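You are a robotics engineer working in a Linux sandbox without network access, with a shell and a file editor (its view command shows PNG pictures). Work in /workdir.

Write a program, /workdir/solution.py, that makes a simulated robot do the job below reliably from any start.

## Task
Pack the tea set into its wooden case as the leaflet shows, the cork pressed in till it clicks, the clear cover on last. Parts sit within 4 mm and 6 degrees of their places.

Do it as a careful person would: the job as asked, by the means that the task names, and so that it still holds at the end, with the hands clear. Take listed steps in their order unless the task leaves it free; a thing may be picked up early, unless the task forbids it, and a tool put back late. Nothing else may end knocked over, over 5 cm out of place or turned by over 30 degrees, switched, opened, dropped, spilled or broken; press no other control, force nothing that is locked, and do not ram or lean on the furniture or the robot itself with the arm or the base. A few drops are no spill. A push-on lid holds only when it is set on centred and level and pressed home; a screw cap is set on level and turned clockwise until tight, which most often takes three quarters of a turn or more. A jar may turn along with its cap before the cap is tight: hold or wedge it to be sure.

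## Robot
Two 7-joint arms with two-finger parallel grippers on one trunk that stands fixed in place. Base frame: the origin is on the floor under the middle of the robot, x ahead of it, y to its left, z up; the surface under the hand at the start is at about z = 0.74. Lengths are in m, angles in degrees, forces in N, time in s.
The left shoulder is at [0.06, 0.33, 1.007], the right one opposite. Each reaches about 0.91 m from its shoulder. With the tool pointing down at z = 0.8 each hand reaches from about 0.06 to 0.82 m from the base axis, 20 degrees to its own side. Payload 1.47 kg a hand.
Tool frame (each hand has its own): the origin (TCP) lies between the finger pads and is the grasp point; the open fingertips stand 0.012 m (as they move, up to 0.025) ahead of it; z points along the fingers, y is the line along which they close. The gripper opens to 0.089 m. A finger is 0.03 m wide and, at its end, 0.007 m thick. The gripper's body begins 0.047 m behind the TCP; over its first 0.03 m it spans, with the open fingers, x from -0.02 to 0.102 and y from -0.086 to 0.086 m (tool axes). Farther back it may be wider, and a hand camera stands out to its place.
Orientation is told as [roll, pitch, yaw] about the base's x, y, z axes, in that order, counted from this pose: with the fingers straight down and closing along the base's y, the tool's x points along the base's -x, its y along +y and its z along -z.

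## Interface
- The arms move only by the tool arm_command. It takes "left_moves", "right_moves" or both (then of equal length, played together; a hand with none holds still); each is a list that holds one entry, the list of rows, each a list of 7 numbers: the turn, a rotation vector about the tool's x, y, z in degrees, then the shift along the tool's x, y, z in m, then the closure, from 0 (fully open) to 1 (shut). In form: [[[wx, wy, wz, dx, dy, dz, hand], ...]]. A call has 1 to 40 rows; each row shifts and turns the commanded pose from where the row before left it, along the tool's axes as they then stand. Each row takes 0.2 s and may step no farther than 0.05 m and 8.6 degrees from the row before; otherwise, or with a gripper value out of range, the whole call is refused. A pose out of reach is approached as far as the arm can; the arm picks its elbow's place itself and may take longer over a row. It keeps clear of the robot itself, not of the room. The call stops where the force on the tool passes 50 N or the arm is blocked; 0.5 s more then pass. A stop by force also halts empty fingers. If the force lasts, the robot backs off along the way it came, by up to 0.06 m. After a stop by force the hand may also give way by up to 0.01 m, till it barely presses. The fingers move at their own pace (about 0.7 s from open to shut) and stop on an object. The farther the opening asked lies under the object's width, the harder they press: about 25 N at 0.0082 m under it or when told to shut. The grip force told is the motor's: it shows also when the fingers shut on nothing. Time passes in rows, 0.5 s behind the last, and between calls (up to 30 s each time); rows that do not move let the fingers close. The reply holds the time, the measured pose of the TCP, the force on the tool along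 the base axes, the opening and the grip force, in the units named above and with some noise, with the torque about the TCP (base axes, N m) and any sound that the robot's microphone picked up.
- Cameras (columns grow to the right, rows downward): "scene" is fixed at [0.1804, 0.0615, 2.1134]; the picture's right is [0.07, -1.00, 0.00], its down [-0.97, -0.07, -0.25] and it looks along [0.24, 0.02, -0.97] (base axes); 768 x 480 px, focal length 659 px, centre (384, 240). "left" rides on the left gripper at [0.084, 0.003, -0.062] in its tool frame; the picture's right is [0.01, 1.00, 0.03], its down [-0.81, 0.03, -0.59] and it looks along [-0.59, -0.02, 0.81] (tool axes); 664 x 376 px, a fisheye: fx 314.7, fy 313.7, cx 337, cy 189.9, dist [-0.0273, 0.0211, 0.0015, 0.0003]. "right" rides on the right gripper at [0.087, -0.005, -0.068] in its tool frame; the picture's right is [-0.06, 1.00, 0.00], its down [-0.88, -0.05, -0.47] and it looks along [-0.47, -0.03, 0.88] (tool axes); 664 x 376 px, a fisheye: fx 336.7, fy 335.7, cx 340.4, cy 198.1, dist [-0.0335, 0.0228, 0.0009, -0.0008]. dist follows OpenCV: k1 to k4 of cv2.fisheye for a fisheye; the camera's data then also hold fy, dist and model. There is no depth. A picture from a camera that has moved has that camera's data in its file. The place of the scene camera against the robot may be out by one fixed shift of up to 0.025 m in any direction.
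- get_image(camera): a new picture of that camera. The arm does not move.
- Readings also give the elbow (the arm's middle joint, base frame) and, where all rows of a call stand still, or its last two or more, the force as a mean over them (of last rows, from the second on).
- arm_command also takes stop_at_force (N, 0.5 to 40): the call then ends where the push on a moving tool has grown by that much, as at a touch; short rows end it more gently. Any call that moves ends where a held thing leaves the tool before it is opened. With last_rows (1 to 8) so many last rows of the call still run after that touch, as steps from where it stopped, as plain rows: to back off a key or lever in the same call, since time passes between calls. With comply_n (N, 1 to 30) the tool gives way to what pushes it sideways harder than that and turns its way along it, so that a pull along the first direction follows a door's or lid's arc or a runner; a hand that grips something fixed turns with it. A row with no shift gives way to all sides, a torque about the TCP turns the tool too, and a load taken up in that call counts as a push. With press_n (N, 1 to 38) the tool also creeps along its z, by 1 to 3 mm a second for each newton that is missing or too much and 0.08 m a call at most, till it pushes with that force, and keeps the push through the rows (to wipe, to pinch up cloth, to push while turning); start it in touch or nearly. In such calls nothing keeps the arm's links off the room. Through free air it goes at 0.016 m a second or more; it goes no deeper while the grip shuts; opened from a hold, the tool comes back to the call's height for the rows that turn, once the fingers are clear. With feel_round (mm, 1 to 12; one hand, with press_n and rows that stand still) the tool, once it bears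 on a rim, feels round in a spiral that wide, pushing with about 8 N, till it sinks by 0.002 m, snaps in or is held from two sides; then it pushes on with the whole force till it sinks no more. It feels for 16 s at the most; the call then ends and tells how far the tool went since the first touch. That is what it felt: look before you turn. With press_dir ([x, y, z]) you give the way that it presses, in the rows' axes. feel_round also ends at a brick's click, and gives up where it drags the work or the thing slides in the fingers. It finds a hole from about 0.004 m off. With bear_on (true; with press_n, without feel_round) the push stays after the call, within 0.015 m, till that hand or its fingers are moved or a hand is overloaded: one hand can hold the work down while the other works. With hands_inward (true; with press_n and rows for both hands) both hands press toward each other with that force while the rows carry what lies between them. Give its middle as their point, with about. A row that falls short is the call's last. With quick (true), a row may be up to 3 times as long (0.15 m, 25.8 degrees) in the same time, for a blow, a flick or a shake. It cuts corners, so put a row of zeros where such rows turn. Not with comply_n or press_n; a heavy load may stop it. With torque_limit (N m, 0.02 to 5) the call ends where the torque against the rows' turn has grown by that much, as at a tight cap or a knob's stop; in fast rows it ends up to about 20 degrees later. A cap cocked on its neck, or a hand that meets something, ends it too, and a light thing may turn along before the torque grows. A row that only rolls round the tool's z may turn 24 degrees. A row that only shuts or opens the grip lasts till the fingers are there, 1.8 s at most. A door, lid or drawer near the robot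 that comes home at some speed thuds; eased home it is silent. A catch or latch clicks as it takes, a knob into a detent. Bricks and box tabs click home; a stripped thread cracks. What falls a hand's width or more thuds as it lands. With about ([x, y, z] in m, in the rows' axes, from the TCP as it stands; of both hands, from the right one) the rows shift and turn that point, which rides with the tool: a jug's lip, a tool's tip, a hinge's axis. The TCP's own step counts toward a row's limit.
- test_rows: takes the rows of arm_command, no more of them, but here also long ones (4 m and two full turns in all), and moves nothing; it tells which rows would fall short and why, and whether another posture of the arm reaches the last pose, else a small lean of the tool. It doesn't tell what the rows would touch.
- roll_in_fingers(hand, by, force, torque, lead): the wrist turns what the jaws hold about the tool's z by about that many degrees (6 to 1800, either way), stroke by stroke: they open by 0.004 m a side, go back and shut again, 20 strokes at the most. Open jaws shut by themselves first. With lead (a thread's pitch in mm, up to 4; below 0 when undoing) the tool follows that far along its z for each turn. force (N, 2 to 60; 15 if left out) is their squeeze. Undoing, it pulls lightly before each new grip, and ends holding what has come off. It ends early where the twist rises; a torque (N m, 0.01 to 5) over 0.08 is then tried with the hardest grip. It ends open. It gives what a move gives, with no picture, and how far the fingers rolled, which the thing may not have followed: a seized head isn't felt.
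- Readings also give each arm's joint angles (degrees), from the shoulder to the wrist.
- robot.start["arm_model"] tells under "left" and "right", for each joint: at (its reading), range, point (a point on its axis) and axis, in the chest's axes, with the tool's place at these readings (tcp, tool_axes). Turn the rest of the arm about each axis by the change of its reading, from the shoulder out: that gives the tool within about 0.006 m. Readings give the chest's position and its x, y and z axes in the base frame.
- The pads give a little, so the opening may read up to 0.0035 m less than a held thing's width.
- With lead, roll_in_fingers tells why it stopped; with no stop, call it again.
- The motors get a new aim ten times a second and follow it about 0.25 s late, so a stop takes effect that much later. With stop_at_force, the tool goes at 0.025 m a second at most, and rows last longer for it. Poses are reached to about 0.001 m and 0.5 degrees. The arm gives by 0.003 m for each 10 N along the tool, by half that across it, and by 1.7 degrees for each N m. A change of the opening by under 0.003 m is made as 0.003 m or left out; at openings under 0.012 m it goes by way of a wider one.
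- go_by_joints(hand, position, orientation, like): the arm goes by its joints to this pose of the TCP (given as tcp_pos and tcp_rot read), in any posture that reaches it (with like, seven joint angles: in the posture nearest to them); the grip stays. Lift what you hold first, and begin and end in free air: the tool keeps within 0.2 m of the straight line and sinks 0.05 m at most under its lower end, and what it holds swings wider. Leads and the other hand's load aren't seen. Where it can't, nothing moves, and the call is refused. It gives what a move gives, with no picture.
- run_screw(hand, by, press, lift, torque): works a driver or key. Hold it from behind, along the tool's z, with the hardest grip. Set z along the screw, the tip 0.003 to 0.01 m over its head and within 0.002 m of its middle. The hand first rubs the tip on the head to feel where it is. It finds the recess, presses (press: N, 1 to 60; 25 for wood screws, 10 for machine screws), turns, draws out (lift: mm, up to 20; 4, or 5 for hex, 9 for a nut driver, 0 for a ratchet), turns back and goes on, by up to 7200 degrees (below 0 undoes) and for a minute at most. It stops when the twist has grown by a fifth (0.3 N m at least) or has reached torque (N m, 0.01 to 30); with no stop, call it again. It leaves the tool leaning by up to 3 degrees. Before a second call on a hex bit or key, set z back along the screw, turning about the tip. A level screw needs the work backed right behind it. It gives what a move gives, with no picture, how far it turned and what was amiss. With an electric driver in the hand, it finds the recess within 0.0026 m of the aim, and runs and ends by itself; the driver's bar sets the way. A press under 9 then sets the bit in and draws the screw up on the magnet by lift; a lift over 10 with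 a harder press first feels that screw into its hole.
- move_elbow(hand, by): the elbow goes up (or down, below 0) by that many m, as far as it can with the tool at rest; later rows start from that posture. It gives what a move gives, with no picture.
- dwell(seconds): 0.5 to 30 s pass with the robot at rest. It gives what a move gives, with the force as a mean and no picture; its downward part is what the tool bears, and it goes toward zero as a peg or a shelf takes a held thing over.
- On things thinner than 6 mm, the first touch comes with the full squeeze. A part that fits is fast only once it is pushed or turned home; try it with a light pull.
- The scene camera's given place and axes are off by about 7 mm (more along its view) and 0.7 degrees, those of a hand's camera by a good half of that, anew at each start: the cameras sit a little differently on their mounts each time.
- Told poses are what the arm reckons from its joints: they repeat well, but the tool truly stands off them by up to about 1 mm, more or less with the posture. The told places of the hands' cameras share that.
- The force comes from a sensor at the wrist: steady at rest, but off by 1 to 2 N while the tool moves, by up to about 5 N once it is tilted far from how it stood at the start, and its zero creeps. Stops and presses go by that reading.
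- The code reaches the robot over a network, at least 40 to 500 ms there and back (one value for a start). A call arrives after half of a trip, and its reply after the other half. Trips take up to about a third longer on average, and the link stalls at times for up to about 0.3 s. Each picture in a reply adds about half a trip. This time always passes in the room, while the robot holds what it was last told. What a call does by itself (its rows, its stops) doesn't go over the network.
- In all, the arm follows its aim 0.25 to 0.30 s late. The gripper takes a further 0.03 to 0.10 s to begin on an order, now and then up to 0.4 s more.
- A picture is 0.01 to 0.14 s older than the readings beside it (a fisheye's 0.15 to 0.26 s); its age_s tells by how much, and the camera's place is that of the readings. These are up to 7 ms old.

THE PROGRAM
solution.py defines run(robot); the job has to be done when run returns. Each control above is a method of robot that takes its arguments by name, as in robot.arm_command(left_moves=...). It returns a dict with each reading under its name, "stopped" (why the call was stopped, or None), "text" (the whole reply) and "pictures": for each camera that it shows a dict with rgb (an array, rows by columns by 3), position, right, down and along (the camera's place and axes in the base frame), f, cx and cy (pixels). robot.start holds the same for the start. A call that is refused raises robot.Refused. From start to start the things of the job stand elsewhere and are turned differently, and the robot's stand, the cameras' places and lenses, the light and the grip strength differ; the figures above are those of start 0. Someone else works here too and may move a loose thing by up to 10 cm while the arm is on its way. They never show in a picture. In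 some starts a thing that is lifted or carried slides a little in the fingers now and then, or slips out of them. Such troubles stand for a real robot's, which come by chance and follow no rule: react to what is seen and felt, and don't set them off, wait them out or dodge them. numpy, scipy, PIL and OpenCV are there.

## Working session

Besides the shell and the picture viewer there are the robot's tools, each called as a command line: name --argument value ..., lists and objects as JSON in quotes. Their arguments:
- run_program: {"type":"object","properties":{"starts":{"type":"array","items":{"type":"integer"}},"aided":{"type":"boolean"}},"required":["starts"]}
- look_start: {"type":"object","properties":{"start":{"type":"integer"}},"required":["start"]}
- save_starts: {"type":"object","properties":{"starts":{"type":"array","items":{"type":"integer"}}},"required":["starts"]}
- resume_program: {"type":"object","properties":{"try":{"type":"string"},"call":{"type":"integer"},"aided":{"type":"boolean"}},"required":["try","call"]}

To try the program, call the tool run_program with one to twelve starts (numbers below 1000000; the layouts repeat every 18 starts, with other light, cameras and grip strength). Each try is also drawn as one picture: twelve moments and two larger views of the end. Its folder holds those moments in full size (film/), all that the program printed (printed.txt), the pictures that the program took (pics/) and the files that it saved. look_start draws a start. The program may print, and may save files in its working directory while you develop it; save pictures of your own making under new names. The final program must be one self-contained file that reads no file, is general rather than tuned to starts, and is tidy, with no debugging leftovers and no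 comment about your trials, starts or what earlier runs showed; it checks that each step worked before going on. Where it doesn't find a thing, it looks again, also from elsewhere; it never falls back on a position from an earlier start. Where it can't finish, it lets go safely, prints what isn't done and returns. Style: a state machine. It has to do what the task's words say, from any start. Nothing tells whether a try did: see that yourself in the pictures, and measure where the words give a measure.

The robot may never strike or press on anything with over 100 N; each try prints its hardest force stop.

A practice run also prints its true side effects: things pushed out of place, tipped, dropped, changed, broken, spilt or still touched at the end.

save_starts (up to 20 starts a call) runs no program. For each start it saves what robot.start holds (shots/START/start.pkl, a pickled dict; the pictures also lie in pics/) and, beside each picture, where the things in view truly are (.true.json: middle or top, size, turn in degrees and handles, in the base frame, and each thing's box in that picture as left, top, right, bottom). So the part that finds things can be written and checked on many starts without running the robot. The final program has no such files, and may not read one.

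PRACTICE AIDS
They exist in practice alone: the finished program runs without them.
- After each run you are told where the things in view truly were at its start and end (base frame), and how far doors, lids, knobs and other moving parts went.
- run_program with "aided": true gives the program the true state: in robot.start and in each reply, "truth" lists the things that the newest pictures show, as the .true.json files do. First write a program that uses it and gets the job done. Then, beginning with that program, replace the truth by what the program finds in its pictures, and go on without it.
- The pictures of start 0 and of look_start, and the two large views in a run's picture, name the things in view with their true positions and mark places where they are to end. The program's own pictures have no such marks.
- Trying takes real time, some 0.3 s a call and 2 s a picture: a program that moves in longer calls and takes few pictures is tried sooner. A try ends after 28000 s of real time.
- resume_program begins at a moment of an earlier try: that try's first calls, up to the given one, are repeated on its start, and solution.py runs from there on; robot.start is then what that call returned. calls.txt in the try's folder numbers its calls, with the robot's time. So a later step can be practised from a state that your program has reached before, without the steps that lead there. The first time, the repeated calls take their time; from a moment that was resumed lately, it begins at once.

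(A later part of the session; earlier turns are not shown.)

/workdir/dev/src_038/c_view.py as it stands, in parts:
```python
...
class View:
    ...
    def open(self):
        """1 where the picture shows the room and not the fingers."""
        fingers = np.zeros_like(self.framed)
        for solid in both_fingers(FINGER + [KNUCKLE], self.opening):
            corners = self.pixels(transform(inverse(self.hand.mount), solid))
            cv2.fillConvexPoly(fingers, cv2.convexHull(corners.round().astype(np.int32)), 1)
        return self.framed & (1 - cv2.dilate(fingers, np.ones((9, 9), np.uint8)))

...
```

run_program --starts '[105,106,107,108,109,110,111,112,113,114,115,116]'

```text
start 105: the program ran to its end; ended at 780 s after 400 calls; force stops 0; side effects: none; picture: runs/038_start105/film.png
truly, at the start (base frame, m): long divider middle [0.645, 0.354, 0.762], turned -65.0 degrees; short divider middle [0.573, 0.327, 0.762], turned -62.0 degrees; short divider middle [0.613, 0.348, 0.762], turned 118.0 degrees; small blue cup middle [0.606, 0.514, 0.763], turned 46.0 degrees; small blue cup middle [0.504, 0.421, 0.763], turned 70.0 degrees; small blue cup middle [0.521, -0.042, 0.763], turned -61.0 degrees; white brewing mug middle [0.347, 0.476, 0.765], turned -10.0 degrees; steel infuser middle [0.287, -0.221, 0.762], turned 75.0 degrees; white mug lid middle [0.646, 0.078, 0.758], turned 90.0 degrees; small red caddy middle [0.382, 0.351, 0.767], turned 61.0 degrees; tea frog middle [0.324, -0.067, 0.77], turned 39.0 degrees; clear cover middle [0.484, -0.272, 0.799], turned -34.0 degrees; cork stopper middle [0.433, -0.067, 0.753], turned -130.0 degrees; tea set case middle [0.504, 0.142, 0.758], turned -93.0 degrees; divider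 rest middle [0.613, 0.348, 0.749], turned -62.0 degrees; leaflet middle [0.825, 0.196, 0.875], turned -93.0 degrees
truly, at the end (base frame, m): long divider middle [0.507, 0.141, 0.765], turned -93.0 degrees; short divider middle [0.505, 0.108, 0.765], turned 177.0 degrees; short divider middle [0.509, 0.175, 0.765], turned -3.0 degrees; small blue cup middle [0.469, 0.076, 0.772], turned -2.0 degrees; small blue cup middle [0.472, 0.144, 0.772], turned 37.0 degrees; small blue cup middle [0.476, 0.212, 0.772], turned -35.0 degrees; white brewing mug middle [0.543, 0.207, 0.774], turned -58.0 degrees; steel infuser middle [0.544, 0.207, 0.788], turned 132.0 degrees; white mug lid middle [0.543, 0.207, 0.817], turned 102.0 degrees; small red caddy middle [0.537, 0.072, 0.776], turned 28.0 degrees; tea frog middle [0.54, 0.14, 0.779], turned -93.0 degrees; clear cover middle [0.508, 0.14, 0.808], turned 87.0 degrees; cork stopper middle [0.537, 0.072, 0.805], turned -118.0 degrees; green mailer left inner wall middle [0.382, -0.498, 0.744], turned to -0.0 degrees (shut 90.0, open 0.0); green mailer left wall top middle [0.38, -0.534, 0.744], turned to -0.0 degrees (shut 90.0, open 0.0); green mailer left front ear middle [0.295, -0.581, 0.744], turned to -0.0 degrees (shut 90.0, open 0.0)
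truly, parts that move: green mailer left inner wall turns from 90 (shut) to 0 (open) degrees: -0 at the start, -0 to -0 on the way, -0 at the end; green mailer left lid wing turns from 90 (shut) to 0 (open) degrees: 0 at the start, 0 to 0 on the way, 0 at the end; green mailer left wall top turns from 90 (shut) to 0 (open) degrees: -0 at the start, -0 to -0 on the way, -0 at the end; green mailer left outer wall turns from 90 (shut) to 0 (open) degrees: -0 at the start, -0 to -0 on the way, -0 at the end; green mailer left front ear turns from 90 (shut) to 0 (open) degrees: -0 at the start, -0 to -0 on the way, -0 at the end
Setback in pick: the fingers met something at the frog.
Setback in pick: the fingers met something at the frog.
The tea set is packed.

start 106: the program ran to its end; ended at 568 s after 331 calls; force stops 0; side effects: none; picture: runs/038_start106/film.png
truly, at the start (base frame, m): long divider middle [0.461, 0.53, 0.764], turned -41.0 degrees; short divider middle [0.414, 0.489, 0.764], turned 129.0 degrees; short divider middle [0.447, 0.516, 0.764], turned 129.0 degrees; small blue cup middle [0.408, 0.655, 0.765], turned 165.0 degrees; small blue cup middle [0.29, 0.285, 0.765], turned -97.0 degrees; small blue cup middle [0.317, 0.565, 0.765], turned -93.0 degrees; white brewing mug middle [0.332, 0.154, 0.767], turned -67.0 degrees; steel infuser middle [0.439, -0.121, 0.764], turned -120.0 degrees; white mug lid middle [0.372, 0.074, 0.759], turned 110.0 degrees; small red caddy middle [0.602, 0.056, 0.768], turned -110.0 degrees; tea frog middle [0.278, 0.451, 0.77], turned -74.0 degrees; clear cover middle [0.613, -0.126, 0.798], turned 167.0 degrees; cork stopper middle [0.419, -0.05, 0.755], turned -73.0 degrees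; divider rest middle [0.447, 0.516, 0.751], turned -51.0 degrees; tea set case middle [0.49, 0.247, 0.759], turned -136.0 degrees; leaflet middle [0.744, 0.306, 0.877], turned -78.0 degrees
truly, at the end (base frame, m): long divider middle [0.491, 0.246, 0.767], turned -136.0 degrees; short divider middle [0.468, 0.224, 0.767], turned 134.0 degrees; short divider middle [0.513, 0.267, 0.767], turned 134.0 degrees; small blue cup middle [0.512, 0.313, 0.773], turned 119.0 degrees; small blue cup middle [0.468, 0.269, 0.773], turned -98.0 degrees; small blue cup middle [0.422, 0.226, 0.773], turned -154.0 degrees; white brewing mug middle [0.558, 0.268, 0.775], turned -38.0 degrees; steel infuser middle [0.558, 0.267, 0.787], turned -76.0 degrees; white mug lid middle [0.558, 0.267, 0.815], turned 139.0 degrees; small red caddy middle [0.466, 0.178, 0.777], turned -96.0 degrees; tea frog middle [0.513, 0.222, 0.779], turned -137.0 degrees; clear cover middle [0.491, 0.245, 0.807], turned -136.0 degrees; cork stopper middle [0.466, 0.178, 0.804], turned -59.0 degrees; divider rest middle [0.447, 0.516, 0.751], turned -51.0 degrees; green mailer left front ear middle [0.466, -0.497, 0.746], turned to -0.0 degrees (shut 90.0, open 0.0); green mailer front wall middle [0.487, -0.602, 0.746], turned to 0.0 degrees (shut 90.0, open 0.0)
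truly, parts that move: green mailer left front ear turns from 90 (shut) to 0 (open) degrees: -0 at the start, -0 to -0 on the way, -0 at the end; green mailer front wall turns from 90 (shut) to 0 (open) degrees: 0 at the start, 0 to 0 on the way, 0 at the end; green mailer left inner wall turns from 90 (shut) to 0 (open) degrees: -0 at the start, -0 to -0 on the way, -0 at the end; green mailer left wall top turns from 90 (shut) to 0 (open) degrees: -0 at the start, -0 to -0 on the way, -0 at the end; green mailer left lid wing turns from 90 (shut) to 0 (open) degrees: 0 at the start, 0 to 0 on the way, 0 at the end
The tea set is packed.

start 107: the program ran to its end; ended at 752 s after 361 calls; force stops 0; side effects: none; picture: runs/038_start107/film.png
truly, at the start (base frame, m): long divider middle [0.487, 0.163, 0.767], turned -104.0 degrees; short divider middle [0.423, 0.175, 0.767], turned 71.0 degrees; short divider middle [0.478, 0.163, 0.767], turned 71.0 degrees; small blue cup middle [0.416, 0.275, 0.768], turned -80.0 degrees; small blue cup middle [0.298, -0.174, 0.768], turned 81.0 degrees; small blue cup middle [0.362, 0.072, 0.768], turned -81.0 degrees; white brewing mug middle [0.591, -0.073, 0.77], turned -33.0 degrees; steel infuser middle [0.596, 0.093, 0.767], turned -148.0 degrees; white mug lid middle [0.603, -0.216, 0.763], turned 120.0 degrees; small red caddy middle [0.347, -0.292, 0.772], turned -17.0 degrees; tea frog middle [0.296, 0.178, 0.774], turned -3.0 degrees; clear cover middle [0.607, -0.423, 0.801], turned 76.0 degrees; cork stopper middle [0.51, -0.23, 0.759], turned -163.0 degrees; divider rest middle [0.462, 0.162, 0.755], turned -109.0 degrees; tea set case middle [0.468, -0.073, 0.763], turned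 -91.0 degrees; leaflet middle [0.786, -0.109, 0.881], turned -92.0 degrees
truly, at the end (base frame, m): long divider middle [0.471, -0.07, 0.77], turned -91.0 degrees; short divider middle [0.471, -0.101, 0.77], turned -1.0 degrees; short divider middle [0.471, -0.039, 0.77], turned -1.0 degrees; small blue cup middle [0.441, -0.009, 0.776], turned -109.0 degrees; small blue cup middle [0.44, -0.071, 0.776], turned 80.0 degrees; small blue cup middle [0.439, -0.132, 0.776], turned -112.0 degrees; white brewing mug middle [0.503, -0.008, 0.778], turned -18.0 degrees; steel infuser middle [0.503, -0.009, 0.79], turned -164.0 degrees; white mug lid middle [0.503, -0.009, 0.817], turned 150.0 degrees; small red caddy middle [0.501, -0.133, 0.78], turned -3.0 degrees; tea frog middle [0.503, -0.069, 0.782], turned -90.0 degrees; clear cover middle [0.472, -0.069, 0.809], turned 89.0 degrees; cork stopper middle [0.501, -0.133, 0.806], turned -148.0 degrees; green mailer left inner wall middle [0.371, -0.716, 0.75], turned to -0.0 degrees (shut 90.0, open 0.0); tea brick middle [0.505, -0.681, 0.757], turned -28.0 degrees; green mailer left wall top middle [0.37, -0.752, 0.75], turned to -0.0 degrees (shut 90.0, open 0.0)
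truly, parts that move: green mailer left inner wall turns from 90 (shut) to 0 (open) degrees: -0 at the start, -0 to -0 on the way, -0 at the end; green mailer left wall top turns from 90 (shut) to 0 (open) degrees: -0 at the start, -0 to -0 on the way, -0 at the end; green mailer left outer wall turns from 90 (shut) to 0 (open) degrees: -0 at the start, -0 to -0 on the way, -0 at the end
The tea set is packed.

start 108: the program ran to its end; ended at 659 s after 334 calls; force stops 0; side effects: none; picture: runs/038_start108/film.png
truly, at the start (base frame, m): long divider middle [0.718, 0.432, 0.759], turned -82.0 degrees; short divider middle [0.622, 0.404, 0.759], turned 97.0 degrees; short divider middle [0.645, 0.423, 0.759], turned 99.0 degrees; small blue cup middle [0.642, 0.305, 0.76], turned 48.0 degrees; small blue cup middle [0.4, -0.094, 0.76], turned -153.0 degrees; small blue cup middle [0.475, -0.173, 0.76], turned 92.0 degrees; white brewing mug middle [0.425, -0.216, 0.762], turned 172.0 degrees; steel infuser middle [0.526, 0.401, 0.759], turned -149.0 degrees; white mug lid middle [0.549, 0.307, 0.755], turned 66.0 degrees; small red caddy middle [0.436, 0.13, 0.764], turned -102.0 degrees; tea frog middle [0.431, 0.023, 0.766], turned -156.0 degrees; clear cover middle [0.63, -0.137, 0.794], turned -81.0 degrees; cork stopper middle [0.478, 0.288, 0.751], turned 72.0 degrees; divider rest middle [0.664, 0.41, 0.747], turned -83.0 degrees; tea set case middle [0.607, 0.131, 0.755], turned -97.0 degrees
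truly, at the end (base frame, m): long divider middle [0.61, 0.131, 0.762], turned -97.0 degrees; short divider middle [0.606, 0.1, 0.762], turned 173.0 degrees; short divider middle [0.614, 0.163, 0.762], turned -6.0 degrees; small blue cup middle [0.571, 0.071, 0.769], turned 11.0 degrees; small blue cup middle [0.577, 0.135, 0.769], turned -129.0 degrees; small blue cup middle [0.586, 0.198, 0.769], turned 116.0 degrees; white brewing mug middle [0.649, 0.191, 0.771], turned -149.0 degrees; steel infuser middle [0.649, 0.191, 0.783], turned -171.0 degrees; white mug lid middle [0.649, 0.191, 0.81], turned 60.0 degrees; small red caddy middle [0.634, 0.065, 0.773], turned -93.0 degrees; tea frog middle [0.642, 0.127, 0.775], turned -97.0 degrees; clear cover middle [0.611, 0.13, 0.802], turned -97.0 degrees; cork stopper middle [0.634, 0.065, 0.799], turned 51.0 degrees; green mailer left front ear middle [0.357, -0.582, 0.742], turned to -0.0 degrees (shut 90.0, open 0.0); green mailer left inner wall middle [0.448, -0.503, 0.742], turned to -0.0 degrees (shut 90.0, open 0.0); green mailer left wall top middle [0.445, -0.539, 0.742], turned to -0.0 degrees (shut 90.0, open 0.0)
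truly, parts that move: green mailer left front ear turns from 90 (shut) to 0 (open) degrees: -0 at the start, -0 to -0 on the way, -0 at the end; green mailer left inner wall turns from 90 (shut) to 0 (open) degrees: -0 at the start, -0 to -0 on the way, -0 at the end; green mailer left wall top turns from 90 (shut) to 0 (open) degrees: -0 at the start, -0 to -0 on the way, -0 at the end
The tea set is packed.

start 109: the program ran to its end; ended at 728 s after 347 calls; force stops 0; side effects: none; picture: runs/038_start109/film.png
truly, at the start (base frame, m): long divider middle [0.519, 0.602, 0.757], turned -77.0 degrees; short divider middle [0.444, 0.584, 0.757], turned 99.0 degrees; short divider middle [0.492, 0.591, 0.757], turned 99.0 degrees; small blue cup middle [0.62, 0.458, 0.758], turned 176.0 degrees; small blue cup middle [0.368, 0.178, 0.758], turned -116.0 degrees; small blue cup middle [0.503, 0.036, 0.758], turned 71.0 degrees; white brewing mug middle [0.344, 0.259, 0.76], turned -86.0 degrees; steel infuser middle [0.336, 0.675, 0.757], turned -154.0 degrees; white mug lid middle [0.375, 0.55, 0.752], turned -44.0 degrees; small red caddy middle [0.306, 0.456, 0.762], turned 18.0 degrees; tea frog middle [0.414, -0.054, 0.764], turned -57.0 degrees; clear cover middle [0.65, 0.081, 0.796], turned -76.0 degrees; cork stopper middle [0.597, 0.632, 0.747], turned 103.0 degrees; divider rest middle [0.492, 0.591, 0.743], turned -81.0 degrees; tea set case middle [0.515, 0.319, 0.752], turned -77.0 degrees
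truly, at the end (base frame, m): long divider middle [0.518, 0.318, 0.76], turned -77.0 degrees; short divider middle [0.526, 0.283, 0.76], turned 13.0 degrees; short divider middle [0.51, 0.353, 0.76], turned 13.0 degrees; small blue cup middle [0.467, 0.38, 0.767], turned 175.0 degrees; small blue cup middle [0.483, 0.31, 0.767], turned -87.0 degrees; small blue cup middle [0.5, 0.24, 0.767], turned 98.0 degrees; white brewing mug middle [0.538, 0.397, 0.77], turned -58.0 degrees; steel infuser middle [0.538, 0.397, 0.784], turned 158.0 degrees; white mug lid middle [0.538, 0.397, 0.815], turned -75.0 degrees; small red caddy middle [0.57, 0.257, 0.772], turned -14.0 degrees; tea frog middle [0.554, 0.326, 0.774], turned -77.0 degrees; clear cover middle [0.519, 0.318, 0.806], turned -77.0 degrees; cork stopper middle [0.57, 0.257, 0.802], turned 71.0 degrees; green mailer left front ear middle [0.52, -0.433, 0.737], turned to -0.0 degrees (shut 90.0, open 0.0); divider rest middle [0.492, 0.591, 0.743], turned -81.0 degrees; green mailer front wall middle [0.544, -0.538, 0.737], turned to 0.0 degrees (shut 90.0, open 0.0)
truly, parts that move: green mailer left front ear turns from 90 (shut) to 0 (open) degrees: -0 at the start, -0 to -0 on the way, -0 at the end; green mailer front wall turns from 90 (shut) to 0 (open) degrees: 0 at the start, 0 to 0 on the way, 0 at the end; green mailer left inner wall turns from 90 (shut) to 0 (open) degrees: -0 at the start, -0 to -0 on the way, -0 at the end; green mailer left wall top turns from 90 (shut) to 0 (open) degrees: -0 at the start, -0 to -0 on the way, -0 at the end
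Setback in locate: the lid is not where it was.
The tea set is packed.

start 110: the program ran to its end; ended at 634 s after 326 calls; force stops 0; side effects: none; picture: runs/038_start110/film.png
truly, at the start (base frame, m): long divider middle [0.49, 0.572, 0.754], turned -60.0 degrees; short divider middle [0.436, 0.538, 0.754], turned -61.0 degrees; short divider middle [0.473, 0.558, 0.754], turned 119.0 degrees; small blue cup middle [0.452, 0.412, 0.754], turned -131.0 degrees; small blue cup middle [0.297, 0.283, 0.754], turned 105.0 degrees; small blue cup middle [0.365, 0.027, 0.754], turned -161.0 degrees; white brewing mug middle [0.306, 0.423, 0.756], turned 23.0 degrees; steel infuser middle [0.387, -0.148, 0.754], turned -170.0 degrees; white mug lid middle [0.411, -0.059, 0.749], turned -41.0 degrees; small red caddy middle [0.343, 0.59, 0.758], turned -49.0 degrees; tea frog middle [0.33, 0.156, 0.76], turned -20.0 degrees; clear cover middle [0.582, -0.132, 0.787], turned 89.0 degrees; cork stopper middle [0.659, 0.2, 0.745], turned 120.0 degrees; divider rest middle [0.473, 0.558, 0.742], turned -61.0 degrees; tea set case middle [0.483, 0.238, 0.749], turned -52.0 degrees
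truly, at the end (base frame, m): long divider middle [0.482, 0.237, 0.756], turned -52.0 degrees; short divider middle [0.501, 0.212, 0.756], turned -142.0 degrees; short divider middle [0.462, 0.261, 0.756], turned 38.0 degrees; small blue cup middle [0.496, 0.168, 0.763], turned -168.0 degrees; small blue cup middle [0.457, 0.218, 0.763], turned 99.0 degrees; small blue cup middle [0.418, 0.266, 0.763], turned -123.0 degrees; white brewing mug middle [0.468, 0.305, 0.765], turned 2.0 degrees; steel infuser middle [0.468, 0.305, 0.777], turned -117.0 degrees; white mug lid middle [0.468, 0.306, 0.804], turned -3.0 degrees; small red caddy middle [0.544, 0.208, 0.767], turned -101.0 degrees; tea frog middle [0.506, 0.255, 0.769], turned -52.0 degrees; clear cover middle [0.482, 0.237, 0.796], turned 128.0 degrees; cork stopper middle [0.544, 0.208, 0.793], turned 128.0 degrees; green mailer left front ear middle [0.398, -0.512, 0.737], turned to -0.0 degrees (shut 90.0, open 0.0); green mailer left wall top middle [0.475, -0.452, 0.737], turned to -0.0 degrees (shut 90.0, open 0.0); green mailer left outer wall middle [0.479, -0.489, 0.737], turned to -0.0 degrees (shut 90.0, open 0.0)
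truly, parts that move: green mailer left front ear turns from 90 (shut) to 0 (open) degrees: -0 at the start, -0 to -0 on the way, -0 at the end; green mailer left wall top turns from 90 (shut) to 0 (open) degrees: -0 at the start, -0 to -0 on the way, -0 at the end; green mailer left outer wall turns from 90 (shut) to 0 (open) degrees: -0 at the start, -0 to -0 on the way, -0 at the end; green mailer left inner wall turns from 90 (shut) to 0 (open) degrees: -0 at the start, -0 to -0 on the way, -0 at the end
The tea set is packed.

start 111: the program ran to its end; ended at 614 s after 340 calls; force stops 0; side effects: none; picture: runs/038_start111/film.png
truly, at the start (base frame, m): long divider middle [0.62, 0.364, 0.762], turned -76.0 degrees; short divider middle [0.553, 0.357, 0.762], turned 96.0 degrees; short divider middle [0.582, 0.356, 0.762], turned 98.0 degrees; small blue cup middle [0.627, 0.157, 0.763], turned -97.0 degrees; small blue cup middle [0.433, 0.332, 0.763], turned 150.0 degrees; small blue cup middle [0.284, -0.053, 0.763], turned 43.0 degrees; white brewing mug middle [0.312, -0.15, 0.765], turned -109.0 degrees; steel infuser middle [0.26, -0.207, 0.762], turned 38.0 degrees; white mug lid middle [0.371, -0.066, 0.757], turned -21.0 degrees; small red caddy middle [0.439, 0.473, 0.767], turned -116.0 degrees; tea frog middle [0.335, 0.197, 0.769], turned 3.0 degrees; clear cover middle [0.528, -0.192, 0.799], turned -115.0 degrees; cork stopper middle [0.324, 0.033, 0.752], turned -164.0 degrees; tea set case middle [0.474, 0.1, 0.757], turned -95.0 degrees; divider rest middle [0.599, 0.361, 0.748], turned -84.0 degrees; leaflet middle [0.8, 0.037, 0.874], turned -95.0 degrees
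truly, at the end (base frame, m): long divider middle [0.479, 0.101, 0.765], turned -94.0 degrees; short divider middle [0.477, 0.066, 0.765], turned -4.0 degrees; short divider middle [0.481, 0.135, 0.765], turned -4.0 degrees; small blue cup middle [0.45, 0.173, 0.772], turned -101.0 degrees; small blue cup middle [0.444, 0.104, 0.772], turned 116.0 degrees; small blue cup middle [0.44, 0.035, 0.772], turned 69.0 degrees; white brewing mug middle [0.519, 0.168, 0.774], turned -68.0 degrees; steel infuser middle [0.519, 0.167, 0.787], turned 94.0 degrees; white mug lid middle [0.519, 0.167, 0.817], turned 5.0 degrees; small red caddy middle [0.509, 0.029, 0.776], turned -165.0 degrees; tea frog middle [0.514, 0.098, 0.778], turned -95.0 degrees; clear cover middle [0.48, 0.102, 0.809], turned -94.0 degrees; cork stopper middle [0.509, 0.029, 0.805], turned -154.0 degrees; green mailer left inner wall middle [0.334, -0.536, 0.743], turned to -0.0 degrees (shut 90.0, open 0.0); green mailer left wall top middle [0.332, -0.571, 0.743], turned to -0.0 degrees (shut 90.0, open 0.0); green mailer left outer wall middle [0.329, -0.608, 0.743], turned to -0.0 degrees (shut 90.0, open 0.0)
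truly, parts that move: green mailer left inner wall turns from 90 (shut) to 0 (open) degrees: -0 at the start, -0 to -0 on the way, -0 at the end; green mailer left wall top turns from 90 (shut) to 0 (open) degrees: -0 at the start, -0 to -0 on the way, -0 at the end; green mailer left outer wall turns from 90 (shut) to 0 (open) degrees: -0 at the start, -0 to -0 on the way, -0 at the end; green mailer left front ear turns from 90 (shut) to 0 (open) degrees: -0 at the start, -0 to -0 on the way, -0 at the end
The tea set is packed.

start 112: the program ran to its end; ended at 636 s after 340 calls; force stops 0; side effects: none; picture: runs/038_start112/film.png
truly, at the start (base frame, m): long divider middle [0.408, 0.534, 0.766], turned -62.0 degrees; short divider middle [0.345, 0.496, 0.766], turned 119.0 degrees; short divider middle [0.385, 0.518, 0.766], turned 119.0 degrees; small blue cup middle [0.573, 0.09, 0.767], turned 82.0 degrees; small blue cup middle [0.408, 0.086, 0.767], turned 124.0 degrees; small blue cup middle [0.266, 0.64, 0.767], turned 55.0 degrees; white brewing mug middle [0.495, 0.041, 0.77], turned -60.0 degrees; steel infuser middle [0.263, 0.459, 0.766], turned 142.0 degrees; white mug lid middle [0.321, 0.012, 0.762], turned -35.0 degrees; small red caddy middle [0.347, 0.179, 0.772], turned 27.0 degrees; tea frog middle [0.313, 0.347, 0.774], turned -109.0 degrees; clear cover middle [0.634, -0.128, 0.804], turned 11.0 degrees; cork stopper middle [0.612, 0.334, 0.757], turned 60.0 degrees; tea set case middle [0.473, 0.282, 0.762], turned -74.0 degrees; divider rest middle [0.385, 0.518, 0.753], turned -61.0 degrees; leaflet middle [0.799, 0.258, 0.878], turned -81.0 degrees
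truly, at the end (base frame, m): long divider middle [0.477, 0.282, 0.77], turned -74.0 degrees; short divider middle [0.487, 0.248, 0.77], turned 16.0 degrees; short divider middle [0.467, 0.315, 0.77], turned 17.0 degrees; small blue cup middle [0.425, 0.339, 0.777], turned 113.0 degrees; small blue cup middle [0.463, 0.205, 0.777], turned 141.0 degrees; small blue cup middle [0.444, 0.272, 0.777], turned -3.0 degrees; white brewing mug middle [0.49, 0.358, 0.779], turned -29.0 degrees; steel infuser middle [0.49, 0.358, 0.792], turned 113.0 degrees; white mug lid middle [0.49, 0.358, 0.822], turned 26.0 degrees; small red caddy middle [0.529, 0.224, 0.781], turned 26.0 degrees; tea frog middle [0.51, 0.291, 0.783], turned -73.0 degrees; clear cover middle [0.477, 0.282, 0.814], turned 106.0 degrees; cork stopper middle [0.529, 0.224, 0.81], turned 46.0 degrees; divider rest middle [0.386, 0.519, 0.753], turned -61.0 degrees; green mailer left front ear middle [0.435, -0.484, 0.747], turned to -0.0 degrees (shut 90.0, open 0.0); green mailer front wall middle [0.453, -0.589, 0.747], turned to 0.0 degrees (shut 90.0, open 0.0)
truly, parts that move: green mailer left front ear turns from 90 (shut) to 0 (open) degrees: -0 at the start, -0 to -0 on the way, -0 at the end; green mailer front wall turns from 90 (shut) to 0 (open) degrees: 0 at the start, 0 to 0 on the way, 0 at the end; green mailer left wall top turns from 90 (shut) to 0 (open) degrees: -0 at the start, -0 to -0 on the way, -0 at the end; green mailer left inner wall turns from 90 (shut) to 0 (open) degrees: -0 at the start, -0 to -0 on the way, -0 at the end
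Setback in locate: the caddy is not where it was.
The tea set is packed.

start 113: the program ran to its end; ended at 585 s after 333 calls; force stops 0; side effects: none; picture: runs/038_start113/film.png
truly, at the start (base frame, m): long divider middle [0.663, 0.336, 0.761], turned -113.0 degrees; short divider middle [0.586, 0.353, 0.761], turned 62.0 degrees; short divider middle [0.617, 0.353, 0.761], turned 68.0 degrees; small blue cup middle [0.774, 0.302, 0.762], turned 46.0 degrees; small blue cup middle [0.37, -0.031, 0.762], turned -17.0 degrees; small blue cup middle [0.448, 0.482, 0.762], turned 154.0 degrees; white brewing mug middle [0.47, -0.121, 0.764], turned -4.0 degrees; steel infuser middle [0.477, 0.368, 0.761], turned 88.0 degrees; white mug lid middle [0.322, -0.175, 0.756], turned -155.0 degrees; small red caddy middle [0.709, 0.098, 0.766], turned -169.0 degrees; tea frog middle [0.353, 0.095, 0.769], turned 173.0 degrees; clear cover middle [0.584, -0.327, 0.8], turned -60.0 degrees; cork stopper middle [0.433, 0.228, 0.751], turned -32.0 degrees; tea set case middle [0.563, 0.075, 0.756], turned -72.0 degrees; divider rest middle [0.617, 0.353, 0.747], turned -112.0 degrees; leaflet middle [0.851, 0.026, 0.872], turned -98.0 degrees
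truly, at the end (base frame, m): long divider middle [0.562, 0.073, 0.764], turned -72.0 degrees; short divider middle [0.573, 0.039, 0.764], turned 18.0 degrees; short divider middle [0.55, 0.107, 0.764], turned 18.0 degrees; small blue cup middle [0.504, 0.132, 0.772], turned -12.0 degrees; small blue cup middle [0.55, -0.008, 0.772], turned -29.0 degrees; small blue cup middle [0.526, 0.062, 0.772], turned 98.0 degrees; white brewing mug middle [0.574, 0.153, 0.774], turned 29.0 degrees; steel infuser middle [0.573, 0.153, 0.788], turned 61.0 degrees; white mug lid middle [0.574, 0.152, 0.819], turned -106.0 degrees; small red caddy middle [0.617, 0.016, 0.776], turned 179.0 degrees; tea frog middle [0.596, 0.085, 0.778], turned -72.0 degrees; clear cover middle [0.562, 0.072, 0.81], turned -72.0 degrees; cork stopper middle [0.617, 0.016, 0.806], turned -44.0 degrees; green mailer left inner wall middle [0.374, -0.544, 0.741], turned to -0.0 degrees (shut 90.0, open 0.0); green mailer left wall top middle [0.369, -0.58, 0.741], turned to -0.0 degrees (shut 90.0, open 0.0); green mailer left front ear middle [0.28, -0.619, 0.741], turned to -0.0 degrees (shut 90.0, open 0.0)
truly, parts that move: green mailer left inner wall turns from 90 (shut) to 0 (open) degrees: -0 at the start, -0 to -0 on the way, -0 at the end; green mailer left wall top turns from 90 (shut) to 0 (open) degrees: -0 at the start, -0 to -0 on the way, -0 at the end; green mailer left outer wall turns from 90 (shut) to 0 (open) degrees: -0 at the start, -0 to -0 on the way, -0 at the end; green mailer left front ear turns from 90 (shut) to 0 (open) degrees: -0 at the start, -0 to -0 on the way, -0 at the end
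The tea set is packed.

start 114: the program ran to its end; ended at 636 s after 337 calls; force stops 0; side effects: none; picture: runs/038_start114/film.png
truly, at the start (base frame, m): long divider middle [0.746, 0.252, 0.758], turned -86.0 degrees; short divider middle [0.677, 0.273, 0.758], turned 92.0 degrees; short divider middle [0.724, 0.274, 0.758], turned 93.0 degrees; small blue cup middle [0.409, -0.243, 0.758], turned 113.0 degrees; small blue cup middle [0.394, 0.17, 0.758], turned 17.0 degrees; small blue cup middle [0.56, 0.269, 0.758], turned 21.0 degrees; white brewing mug middle [0.703, 0.112, 0.761], turned -95.0 degrees; steel infuser middle [0.453, 0.289, 0.758], turned -36.0 degrees; white mug lid middle [0.358, -0.038, 0.753], turned 95.0 degrees; small red caddy middle [0.494, 0.399, 0.763], turned -30.0 degrees; tea frog middle [0.371, 0.089, 0.765], turned -166.0 degrees; clear cover middle [0.566, -0.225, 0.795], turned 75.0 degrees; cork stopper middle [0.462, -0.156, 0.748], turned 87.0 degrees; tea set case middle [0.557, 0.035, 0.753], turned -102.0 degrees; divider rest middle [0.724, 0.274, 0.744], turned -88.0 degrees
truly, at the end (base frame, m): long divider middle [0.56, 0.036, 0.761], turned 78.0 degrees; short divider middle [0.553, 0.002, 0.761], turned -11.0 degrees; short divider middle [0.566, 0.07, 0.761], turned -11.0 degrees; small blue cup middle [0.514, -0.025, 0.768], turned 116.0 degrees; small blue cup middle [0.525, 0.043, 0.768], turned 6.0 degrees; small blue cup middle [0.54, 0.111, 0.768], turned 10.0 degrees; white brewing mug middle [0.607, 0.098, 0.77], turned -106.0 degrees; steel infuser middle [0.608, 0.097, 0.783], turned -48.0 degrees; white mug lid middle [0.608, 0.097, 0.813], turned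 128.0 degrees; small red caddy middle [0.581, -0.04, 0.772], turned -70.0 degrees; tea frog middle [0.593, 0.028, 0.774], turned -101.0 degrees; clear cover middle [0.56, 0.035, 0.805], turned 79.0 degrees; cork stopper middle [0.581, -0.04, 0.801], turned 75.0 degrees; green mailer left inner wall middle [0.339, -0.579, 0.738], turned to -0.0 degrees (shut 90.0, open 0.0); green mailer left wall top middle [0.332, -0.614, 0.738], turned to -0.0 degrees (shut 90.0, open 0.0); green mailer left outer wall middle [0.324, -0.65, 0.738], turned to -0.0 degrees (shut 90.0, open 0.0)
truly, parts that move: green mailer left inner wall turns from 90 (shut) to 0 (open) degrees: -0 at the start, -0 to -0 on the way, -0 at the end; green mailer left wall top turns from 90 (shut) to 0 (open) degrees: -0 at the start, -0 to -0 on the way, -0 at the end; green mailer left outer wall turns from 90 (shut) to 0 (open) degrees: -0 at the start, -0 to -0 on the way, -0 at the end
The tea set is packed.

start 115: the program ran to its end; ended at 714 s after 378 calls; force stops 0; side effects: none; picture: runs/038_start115/film.png
truly, at the start (base frame, m): long divider middle [0.44, 0.641, 0.764], turned -65.0 degrees; short divider middle [0.357, 0.601, 0.764], turned 115.0 degrees; short divider middle [0.398, 0.621, 0.764], turned 115.0 degrees; small blue cup middle [0.639, 0.428, 0.765], turned -69.0 degrees; small blue cup middle [0.337, 0.419, 0.765], turned -57.0 degrees; small blue cup middle [0.505, 0.014, 0.765], turned -118.0 degrees; white brewing mug middle [0.533, -0.088, 0.767], turned -135.0 degrees; steel infuser middle [0.433, -0.085, 0.764], turned 82.0 degrees; white mug lid middle [0.282, 0.613, 0.759], turned -141.0 degrees; small red caddy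 middle [0.465, 0.14, 0.769], turned -117.0 degrees; tea frog middle [0.371, 0.276, 0.771], turned -87.0 degrees; clear cover middle [0.643, 0.104, 0.801], turned -74.0 degrees; cork stopper middle [0.364, 0.116, 0.754], turned 29.0 degrees; divider rest middle [0.398, 0.621, 0.75], turned -65.0 degrees; tea set case middle [0.51, 0.341, 0.759], turned -72.0 degrees
truly, at the end (base frame, m): long divider middle [0.511, 0.343, 0.767], turned -72.0 degrees; short divider middle [0.522, 0.31, 0.767], turned 18.0 degrees; short divider middle [0.501, 0.375, 0.767], turned 18.0 degrees; small blue cup middle [0.457, 0.397, 0.774], turned -66.0 degrees; small blue cup middle [0.478, 0.332, 0.774], turned -73.0 degrees; small blue cup middle [0.501, 0.267, 0.774], turned -84.0 degrees; white brewing mug middle [0.522, 0.42, 0.776], turned -91.0 degrees; steel infuser middle [0.523, 0.419, 0.789], turned 145.0 degrees; white mug lid middle [0.522, 0.419, 0.819], turned 178.0 degrees; small red caddy middle [0.565, 0.288, 0.778], turned -99.0 degrees; tea frog middle [0.544, 0.354, 0.78], turned -71.0 degrees; clear cover middle [0.512, 0.344, 0.81], turned -72.0 degrees; cork stopper middle [0.565, 0.288, 0.807], turned -163.0 degrees; divider rest middle [0.397, 0.62, 0.75], turned -64.0 degrees; tea set case middle [0.511, 0.343, 0.759], turned -72.0 degrees; green mailer left front ear middle [0.542, -0.468, 0.745], turned to -0.0 degrees (shut 90.0, open 0.0)
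truly, parts that move: green mailer left front ear turns from 90 (shut) to 0 (open) degrees: -0 at the start, -0 to -0 on the way, -0 at the end; green mailer left inner wall turns from 90 (shut) to 0 (open) degrees: -0 at the start, -0 to -0 on the way, -0 at the end; green mailer left wall top turns from 90 (shut) to 0 (open) degrees: -0 at the start, -0 to -0 on the way, -0 at the end
Setback in carry: the part slipped out of the fingers.
The tea set is packed.

start 116: the program ran to its end; ended at 747 s after 342 calls; force stops 0; side effects: none; picture: runs/038_start116/film.png
truly, at the start (base frame, m): long divider middle [0.516, 0.618, 0.767], turned -77.0 degrees; short divider middle [0.429, 0.598, 0.767], turned 103.0 degrees; short divider middle [0.472, 0.608, 0.767], turned 103.0 degrees; small blue cup middle [0.339, 0.63, 0.768], turned 79.0 degrees; small blue cup middle [0.35, 0.542, 0.768], turned -65.0 degrees; small blue cup middle [0.295, 0.468, 0.768], turned 96.0 degrees; white brewing mug middle [0.362, 0.106, 0.77], turned 74.0 degrees; steel infuser middle [0.288, 0.733, 0.767], turned 84.0 degrees; white mug lid middle [0.445, -0.044, 0.762], turned 26.0 degrees; small red caddy middle [0.4, 0.033, 0.772], turned -49.0 degrees; tea frog middle [0.659, 0.243, 0.774], turned 46.0 degrees; clear cover middle [0.537, 0.137, 0.803], turned -70.0 degrees; cork stopper middle [0.328, 0.317, 0.758], turned 44.0 degrees; tea set case middle [0.455, 0.384, 0.762], turned -73.0 degrees; divider rest middle [0.472, 0.608, 0.754], turned -77.0 degrees; tea brick middle [0.647, -0.196, 0.755], turned 27.0 degrees
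truly, at the end (base frame, m): long divider middle [0.456, 0.387, 0.77], turned -73.0 degrees; short divider middle [0.466, 0.355, 0.77], turned 17.0 degrees; short divider middle [0.447, 0.419, 0.77], turned 17.0 degrees; small blue cup middle [0.406, 0.441, 0.777], turned 52.0 degrees; small blue cup middle [0.425, 0.376, 0.777], turned -92.0 degrees; small blue cup middle [0.443, 0.314, 0.777], turned 67.0 degrees; white brewing mug middle [0.469, 0.46, 0.779], turned 121.0 degrees; steel infuser middle [0.469, 0.459, 0.791], turned 40.0 degrees; white mug lid middle [0.468, 0.46, 0.82], turned 94.0 degrees; small red caddy middle [0.507, 0.333, 0.781], turned -2.0 degrees; tea frog middle [0.487, 0.398, 0.783], turned -72.0 degrees; clear cover middle [0.456, 0.386, 0.812], turned -73.0 degrees; cork stopper middle [0.507, 0.333, 0.808], turned 46.0 degrees; tea set case middle [0.456, 0.387, 0.762], turned -73.0 degrees; green mailer front wall middle [0.495, -0.472, 0.749], turned to 0.0 degrees (shut 90.0, open 0.0); green mailer left front ear middle [0.47, -0.368, 0.749], turned to -0.0 degrees (shut 90.0, open 0.0)
truly, parts that move: green mailer front wall turns from 90 (shut) to 0 (open) degrees: 0 at the start, 0 to 0 on the way, 0 at the end; green mailer left front ear turns from 90 (shut) to 0 (open) degrees: -0 at the start, -0 to -0 on the way, -0 at the end; green mailer left inner wall turns from 90 (shut) to 0 (open) degrees: -0 at the start, -0 to -0 on the way, -0 at the end; green mailer left wall top turns from 90 (shut) to 0 (open) degrees: -0 at the start, -0 to -0 on the way, -0 at the end; green mailer left outer wall turns from 90 (shut) to 0 (open) degrees: -0 at the start, -0 to -0 on the way, -0 at the end
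Setback in pick: the part slipped out of the fingers.
The tea set is packed.
```

```bash
cd /workdir; ls runs/038_start105 runs/038_start105/film; cat runs/038_start105/printed.txt | cut -c1-200; cut -c1-220 dev/chk031.py | (head -4; echo ...; tail -16); tail -3 runs/038_start105/calls.txt | cut -c1-250
```

```text
runs/038_start105:
calls.txt
film
film.png
pics
printed.txt
solution.py

runs/038_start105/film:
00_0s.png
01_27s.png
02_59s.png
03_120s.png
04_157s.png
05_206s.png
06_254s.png
07_316s.png
08_416s.png
09_522s.png
10_647s.png
11_780s.png
Setback in pick: the fingers met something at the frog.
Setback in pick: the fingers met something at the frog.
The tea set is packed.
from L import *
D={76:((475,284,-74),[(528,226),(507,293),(489,359)],(489,360),(476,283),[(421,340),(460,207),(441,274)]),
77:((561,74,-72),[(617,17),(594,84),(573,152)],(573,153),(562,72),[(504,130),(549,-6),(526,63)]),
78:((558,36,-101),[(578,-39),(591,29),(605,97)],(605,98),(559,37),[(511,-25),(524,43),(538,112)]),
...
398 773.3 s arm_command
399 773.4 s get_image
400 780.1 s arm_command
```

View /workdir/runs/038_start105/film.png

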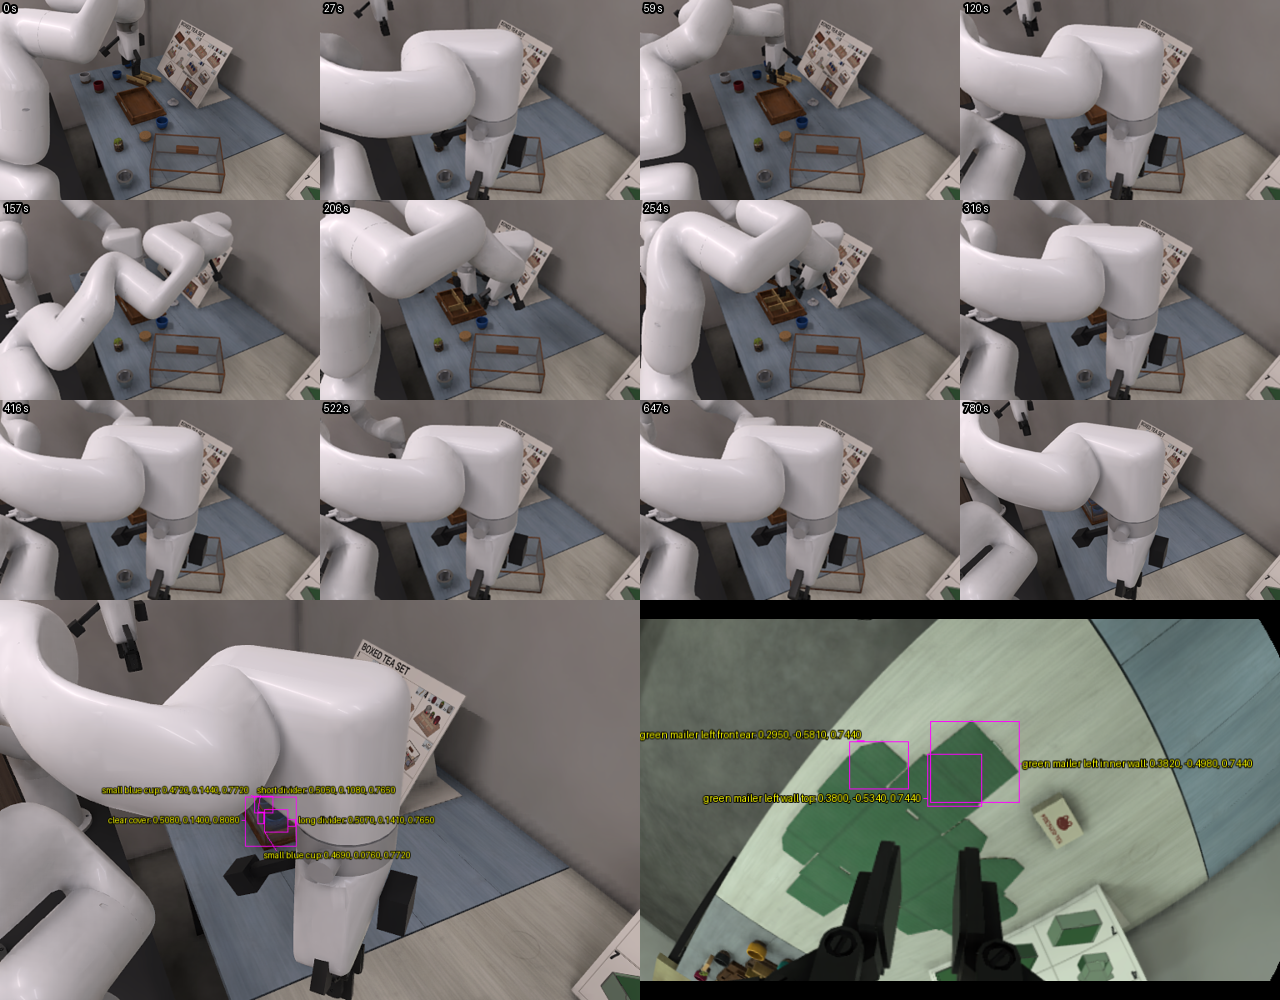

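```bash
cd /workdir/dev; cat > chk038.py <<'E'
import numpy as np
# long(x,y,yaw) | shorts | cups | mug infuser lid | caddy cork | frog(x,y,yaw) | cover(x,y,yaw) | z: long, cup, mug, infuser, lid, caddy, cork, cover
D={
105:((507,141,-93),[(505,108,177),(509,175,-3)],[(469,76),(472,144),(476,212)],[(543,207),(544,207),(543,207)],[(537,72),(537,72)],(540,140,-93),(508,140,87),(765,772,774,788,817,776,805,808)),
106:((491,246,-136),[(468,224,134),(513,267,134)],[(512,313),(468,269),(422,226)],[(558,268),(558,267),(558,267)],[(466,178),(466,178)],(513,222,-137),(491,245,-136),(767,773,775,787,815,777,804,807)),
107:((471,-70,-91),[(471,-101,-1),(471,-39,-1)],[(441,-9),(440,-71),(439,-132)],[(503,-8),(503,-9),(503,-9)],[(501,-133),(501,-133)],(503,-69,-90),(472,-69,89),(770,776,778,790,817,780,806,809)),
108:((610,131,-97),[(606,100,173),(614,163,-6)],[(571,71),(577,135),(586,198)],[(649,191)]*3,[(634,65)]*2,(642,127,-97),(611,130,-97),(762,769,771,783,810,773,799,802)),
109:((518,318,-77),[(526,283,13),(510,353,13)],[(467,380),(483,310),(500,240)],[(538,397)]*3,[(570,257)]*2,(554,326,-77),(519,318,-77),(760,767,770,784,815,772,802,806)),
110:((482,237,-52),[(501,212,-142),(462,261,38)],[(496,168),(457,218),(418,266)],[(468,305),(468,305),(468,306)],[(544,208)]*2,(506,255,-52),(482,237,128),(756,763,765,777,804,767,793,796)),
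111:((479,101,-94),[(477,66,-4),(481,135,-4)],[(450,173),(444,104),(440,35)],[(519,168),(519,167),(519,167)],[(509,29)]*2,(514,98,-95),(480,102,-94),(765,772,774,787,817,776,805,809)),
112:((477,282,-74),[(487,248,16),(467,315,17)],[(425,339),(463,205),(444,272)],[(490,358)]*3,[(529,224)]*2,(510,291,-73),(477,282,106),(770,777,779,792,822,781,810,814)),
113:((562,73,-72),[(573,39,18),(550,107,18)],[(504,132),(550,-8),(526,62)],[(574,153),(573,153),(574,152)],[(617,16)]*2,(596,85,-72),(562,72,-72),(764,772,774,788,819,776,806,810)),
114:((560,36,78),[(553,2,-11),(566,70,-11)],[(514,-25),(525,43),(540,111)],[(607,98),(608,97),(608,97)],[(581,-40)]*2,(593,28,-101),(560,35,79),(761,768,770,783,813,772,801,805)),
115:((511,343,-72),[(522,310,18),(501,375,18)],[(457,397),(478,332),(501,267)],[(522,420),(523,419),(522,419)],[(565,288)]*2,(544,354,-71),(512,344,-72),(767,774,776,789,819,778,807,810)),
116:((456,387,-73),[(466,355,17),(447,419,17)],[(406,441),(425,376),(443,314)],[(469,460),(469,459),(468,460)],[(507,333)]*2,(487,398,-72),(456,386,-73),(770,777,779,791,820,781,808,812))}
w=lambda a,p:(a+p/2)%p-p/2
for s,(L,S,C,M,K,F,V,Z) in D.items():
    yaw=F[2]+w(L[2]-F[2],180);a=np.radians(yaw);R=np.array([[np.cos(a),np.sin(a)],[-np.sin(a),np.cos(a)]])
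    loc=lambda p:R@(np.array(p[:2],float)-L[:2])
    P=sorted(map(loc,S),key=lambda p:p[0])+sorted(map(loc,C),key=lambda p:p[0])+[loc(p) for p in M+K+[F,V]]
    N=np.array([(-.5,0),(.5,0),(-1,-.5),(0,-.5),(1,-.5)]+[(-1,.5)]*3+[(1,.5)]*2+[(0,.5),(0,0)])*67
    k=(np.array(P)*N).sum()/(N*N).sum();e=np.linalg.norm(P-k*N,axis=1)
    turn=max(abs(w(F[2]-yaw,360)),abs(w(V[2]-yaw,180)),*[abs(w(p[2]-yaw-90,180)) for p in S])
    print(s,'scale %.3f worst %.1f mm, %d deg'%(k,e.max(),turn),'heights/scale',np.round((np.array(Z[1:])-Z[0])/k,1),'cork over caddy %.1f'%((Z[6]-Z[5])/k))
E
python3 chk038.py
python3 - <<'E'
import glob
from PIL import Image
W=Image.new('RGB',(3*498,4*282))
for i,s in enumerate(range(105,117)):
    f=sorted(glob.glob(f'/workdir/runs/038_start{s}/pics/*.png')+glob.glob(f'/workdir/runs/038_start{s}/pics/*.jpg'))[-1]
    W.paste(Image.open(f).resize((498,282)),(i%3*498,i//3*282))
W.save('/workdir/my/end038.png')
E
ls ../runs/038_start105/pics | grep -v json | tr '\n' ' ' | cut -c1-2500
```

```text
105 scale 1.009 worst 1.9 mm, 0 deg heights/scale [ 6.9  8.9 22.8 51.5 10.9 39.6 42.6] cork over caddy 28.7
106 scale 0.949 worst 2.7 mm, 1 deg heights/scale [ 6.3  8.4 21.1 50.6 10.5 39.  42.1] cork over caddy 28.4
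107 scale 0.925 worst 1.8 mm, 1 deg heights/scale [ 6.5  8.6 21.6 50.8 10.8 38.9 42.1] cork over caddy 28.1
108 scale 0.951 worst 1.4 mm, 1 deg heights/scale [ 7.4  9.5 22.1 50.5 11.6 38.9 42.1] cork over caddy 27.3
109 scale 1.078 worst 1.4 mm, 0 deg heights/scale [ 6.5  9.3 22.3 51.  11.1 39.  42.7] cork over caddy 27.8
110 scale 0.928 worst 1.5 mm, 0 deg heights/scale [ 7.5  9.7 22.6 51.7 11.9 39.9 43.1] cork over caddy 28.0
111 scale 1.035 worst 1.4 mm, 1 deg heights/scale [ 6.8  8.7 21.2 50.2 10.6 38.6 42.5] cork over caddy 28.0
112 scale 1.035 worst 1.2 mm, 1 deg heights/scale [ 6.8  8.7 21.3 50.3 10.6 38.7 42.5] cork over caddy 28.0
113 scale 1.078 worst 2.0 mm, 0 deg heights/scale [ 7.4  9.3 22.3 51.  11.1 39.  42.7] cork over caddy 27.8
114 scale 1.039 worst 2.5 mm, 1 deg heights/scale [ 6.7  8.7 21.2 50.1 10.6 38.5 42.4] cork over caddy 27.9
115 scale 1.027 worst 1.5 mm, 1 deg heights/scale [ 6.8  8.8 21.4 50.6 10.7 38.9 41.9] cork over caddy 28.2
116 scale 0.987 worst 1.5 mm, 1 deg heights/scale [ 7.1  9.1 21.3 50.6 11.1 38.5 42.5] cork over caddy 27.3
000_left.png 000_right.png 000_scene.png 005_left.png 009_left.png 012_left.png 016_left.png 019_left.png 024_right.png 028_right.png 031_right.png 035_right.png 038_right.png 041_right.png 043_right.png 046_right.png 052_left.png 054_left.png 057_left.png 064_left.png 066_left.png 074_left.png 075_right.png 078_left.png 079_right.png 089_left.png 090_right.png 094_left.png 096_left.png 104_left.png 105_right.png 107_left.png 108_right.png 119_left.png 120_right.png 124_left.png 126_left.png 134_left.png 135_right.png 137_left.png 138_right.png 148_left.png 149_right.png 153_left.png 155_left.png 161_left.png 163_left.png 171_left.png 173_left.png 176_left.png 182_left.png 185_left.png 191_left.png 193_left.png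 196_left.png 202_left.png 204_left.png 211_left.png 213_left.png 215_left.png 222_left.png 224_left.png 226_left.png 229_left.png 231_left.png 237_left.png 239_left.png 242_left.png 245_left.png 247_left.png 253_left.png 255_left.png 262_left.png 267_left.png 269_left.png 276_left.png 278_left.png 285_left.png 287_left.png 289_left.png 296_left.png 298_left.png 305_left.png 320_left.png 322_left.png 328_left.png 330_left.png 338_left.png 340_left.png 342_left.png 349_left.png 351_left.png 358_left.png 360_left.png 362_left.png 369_left.png 371_left.png 378_left.png 380_left.png 382_left.png 388_left.png 391_left.png 397_left.png 399_left.png 401_left.png 407_left.png 409_left.png 417_left.png 419_left.png 421_left.png 424_right.png 426_right.png 433_right.png 441_right.png 
```

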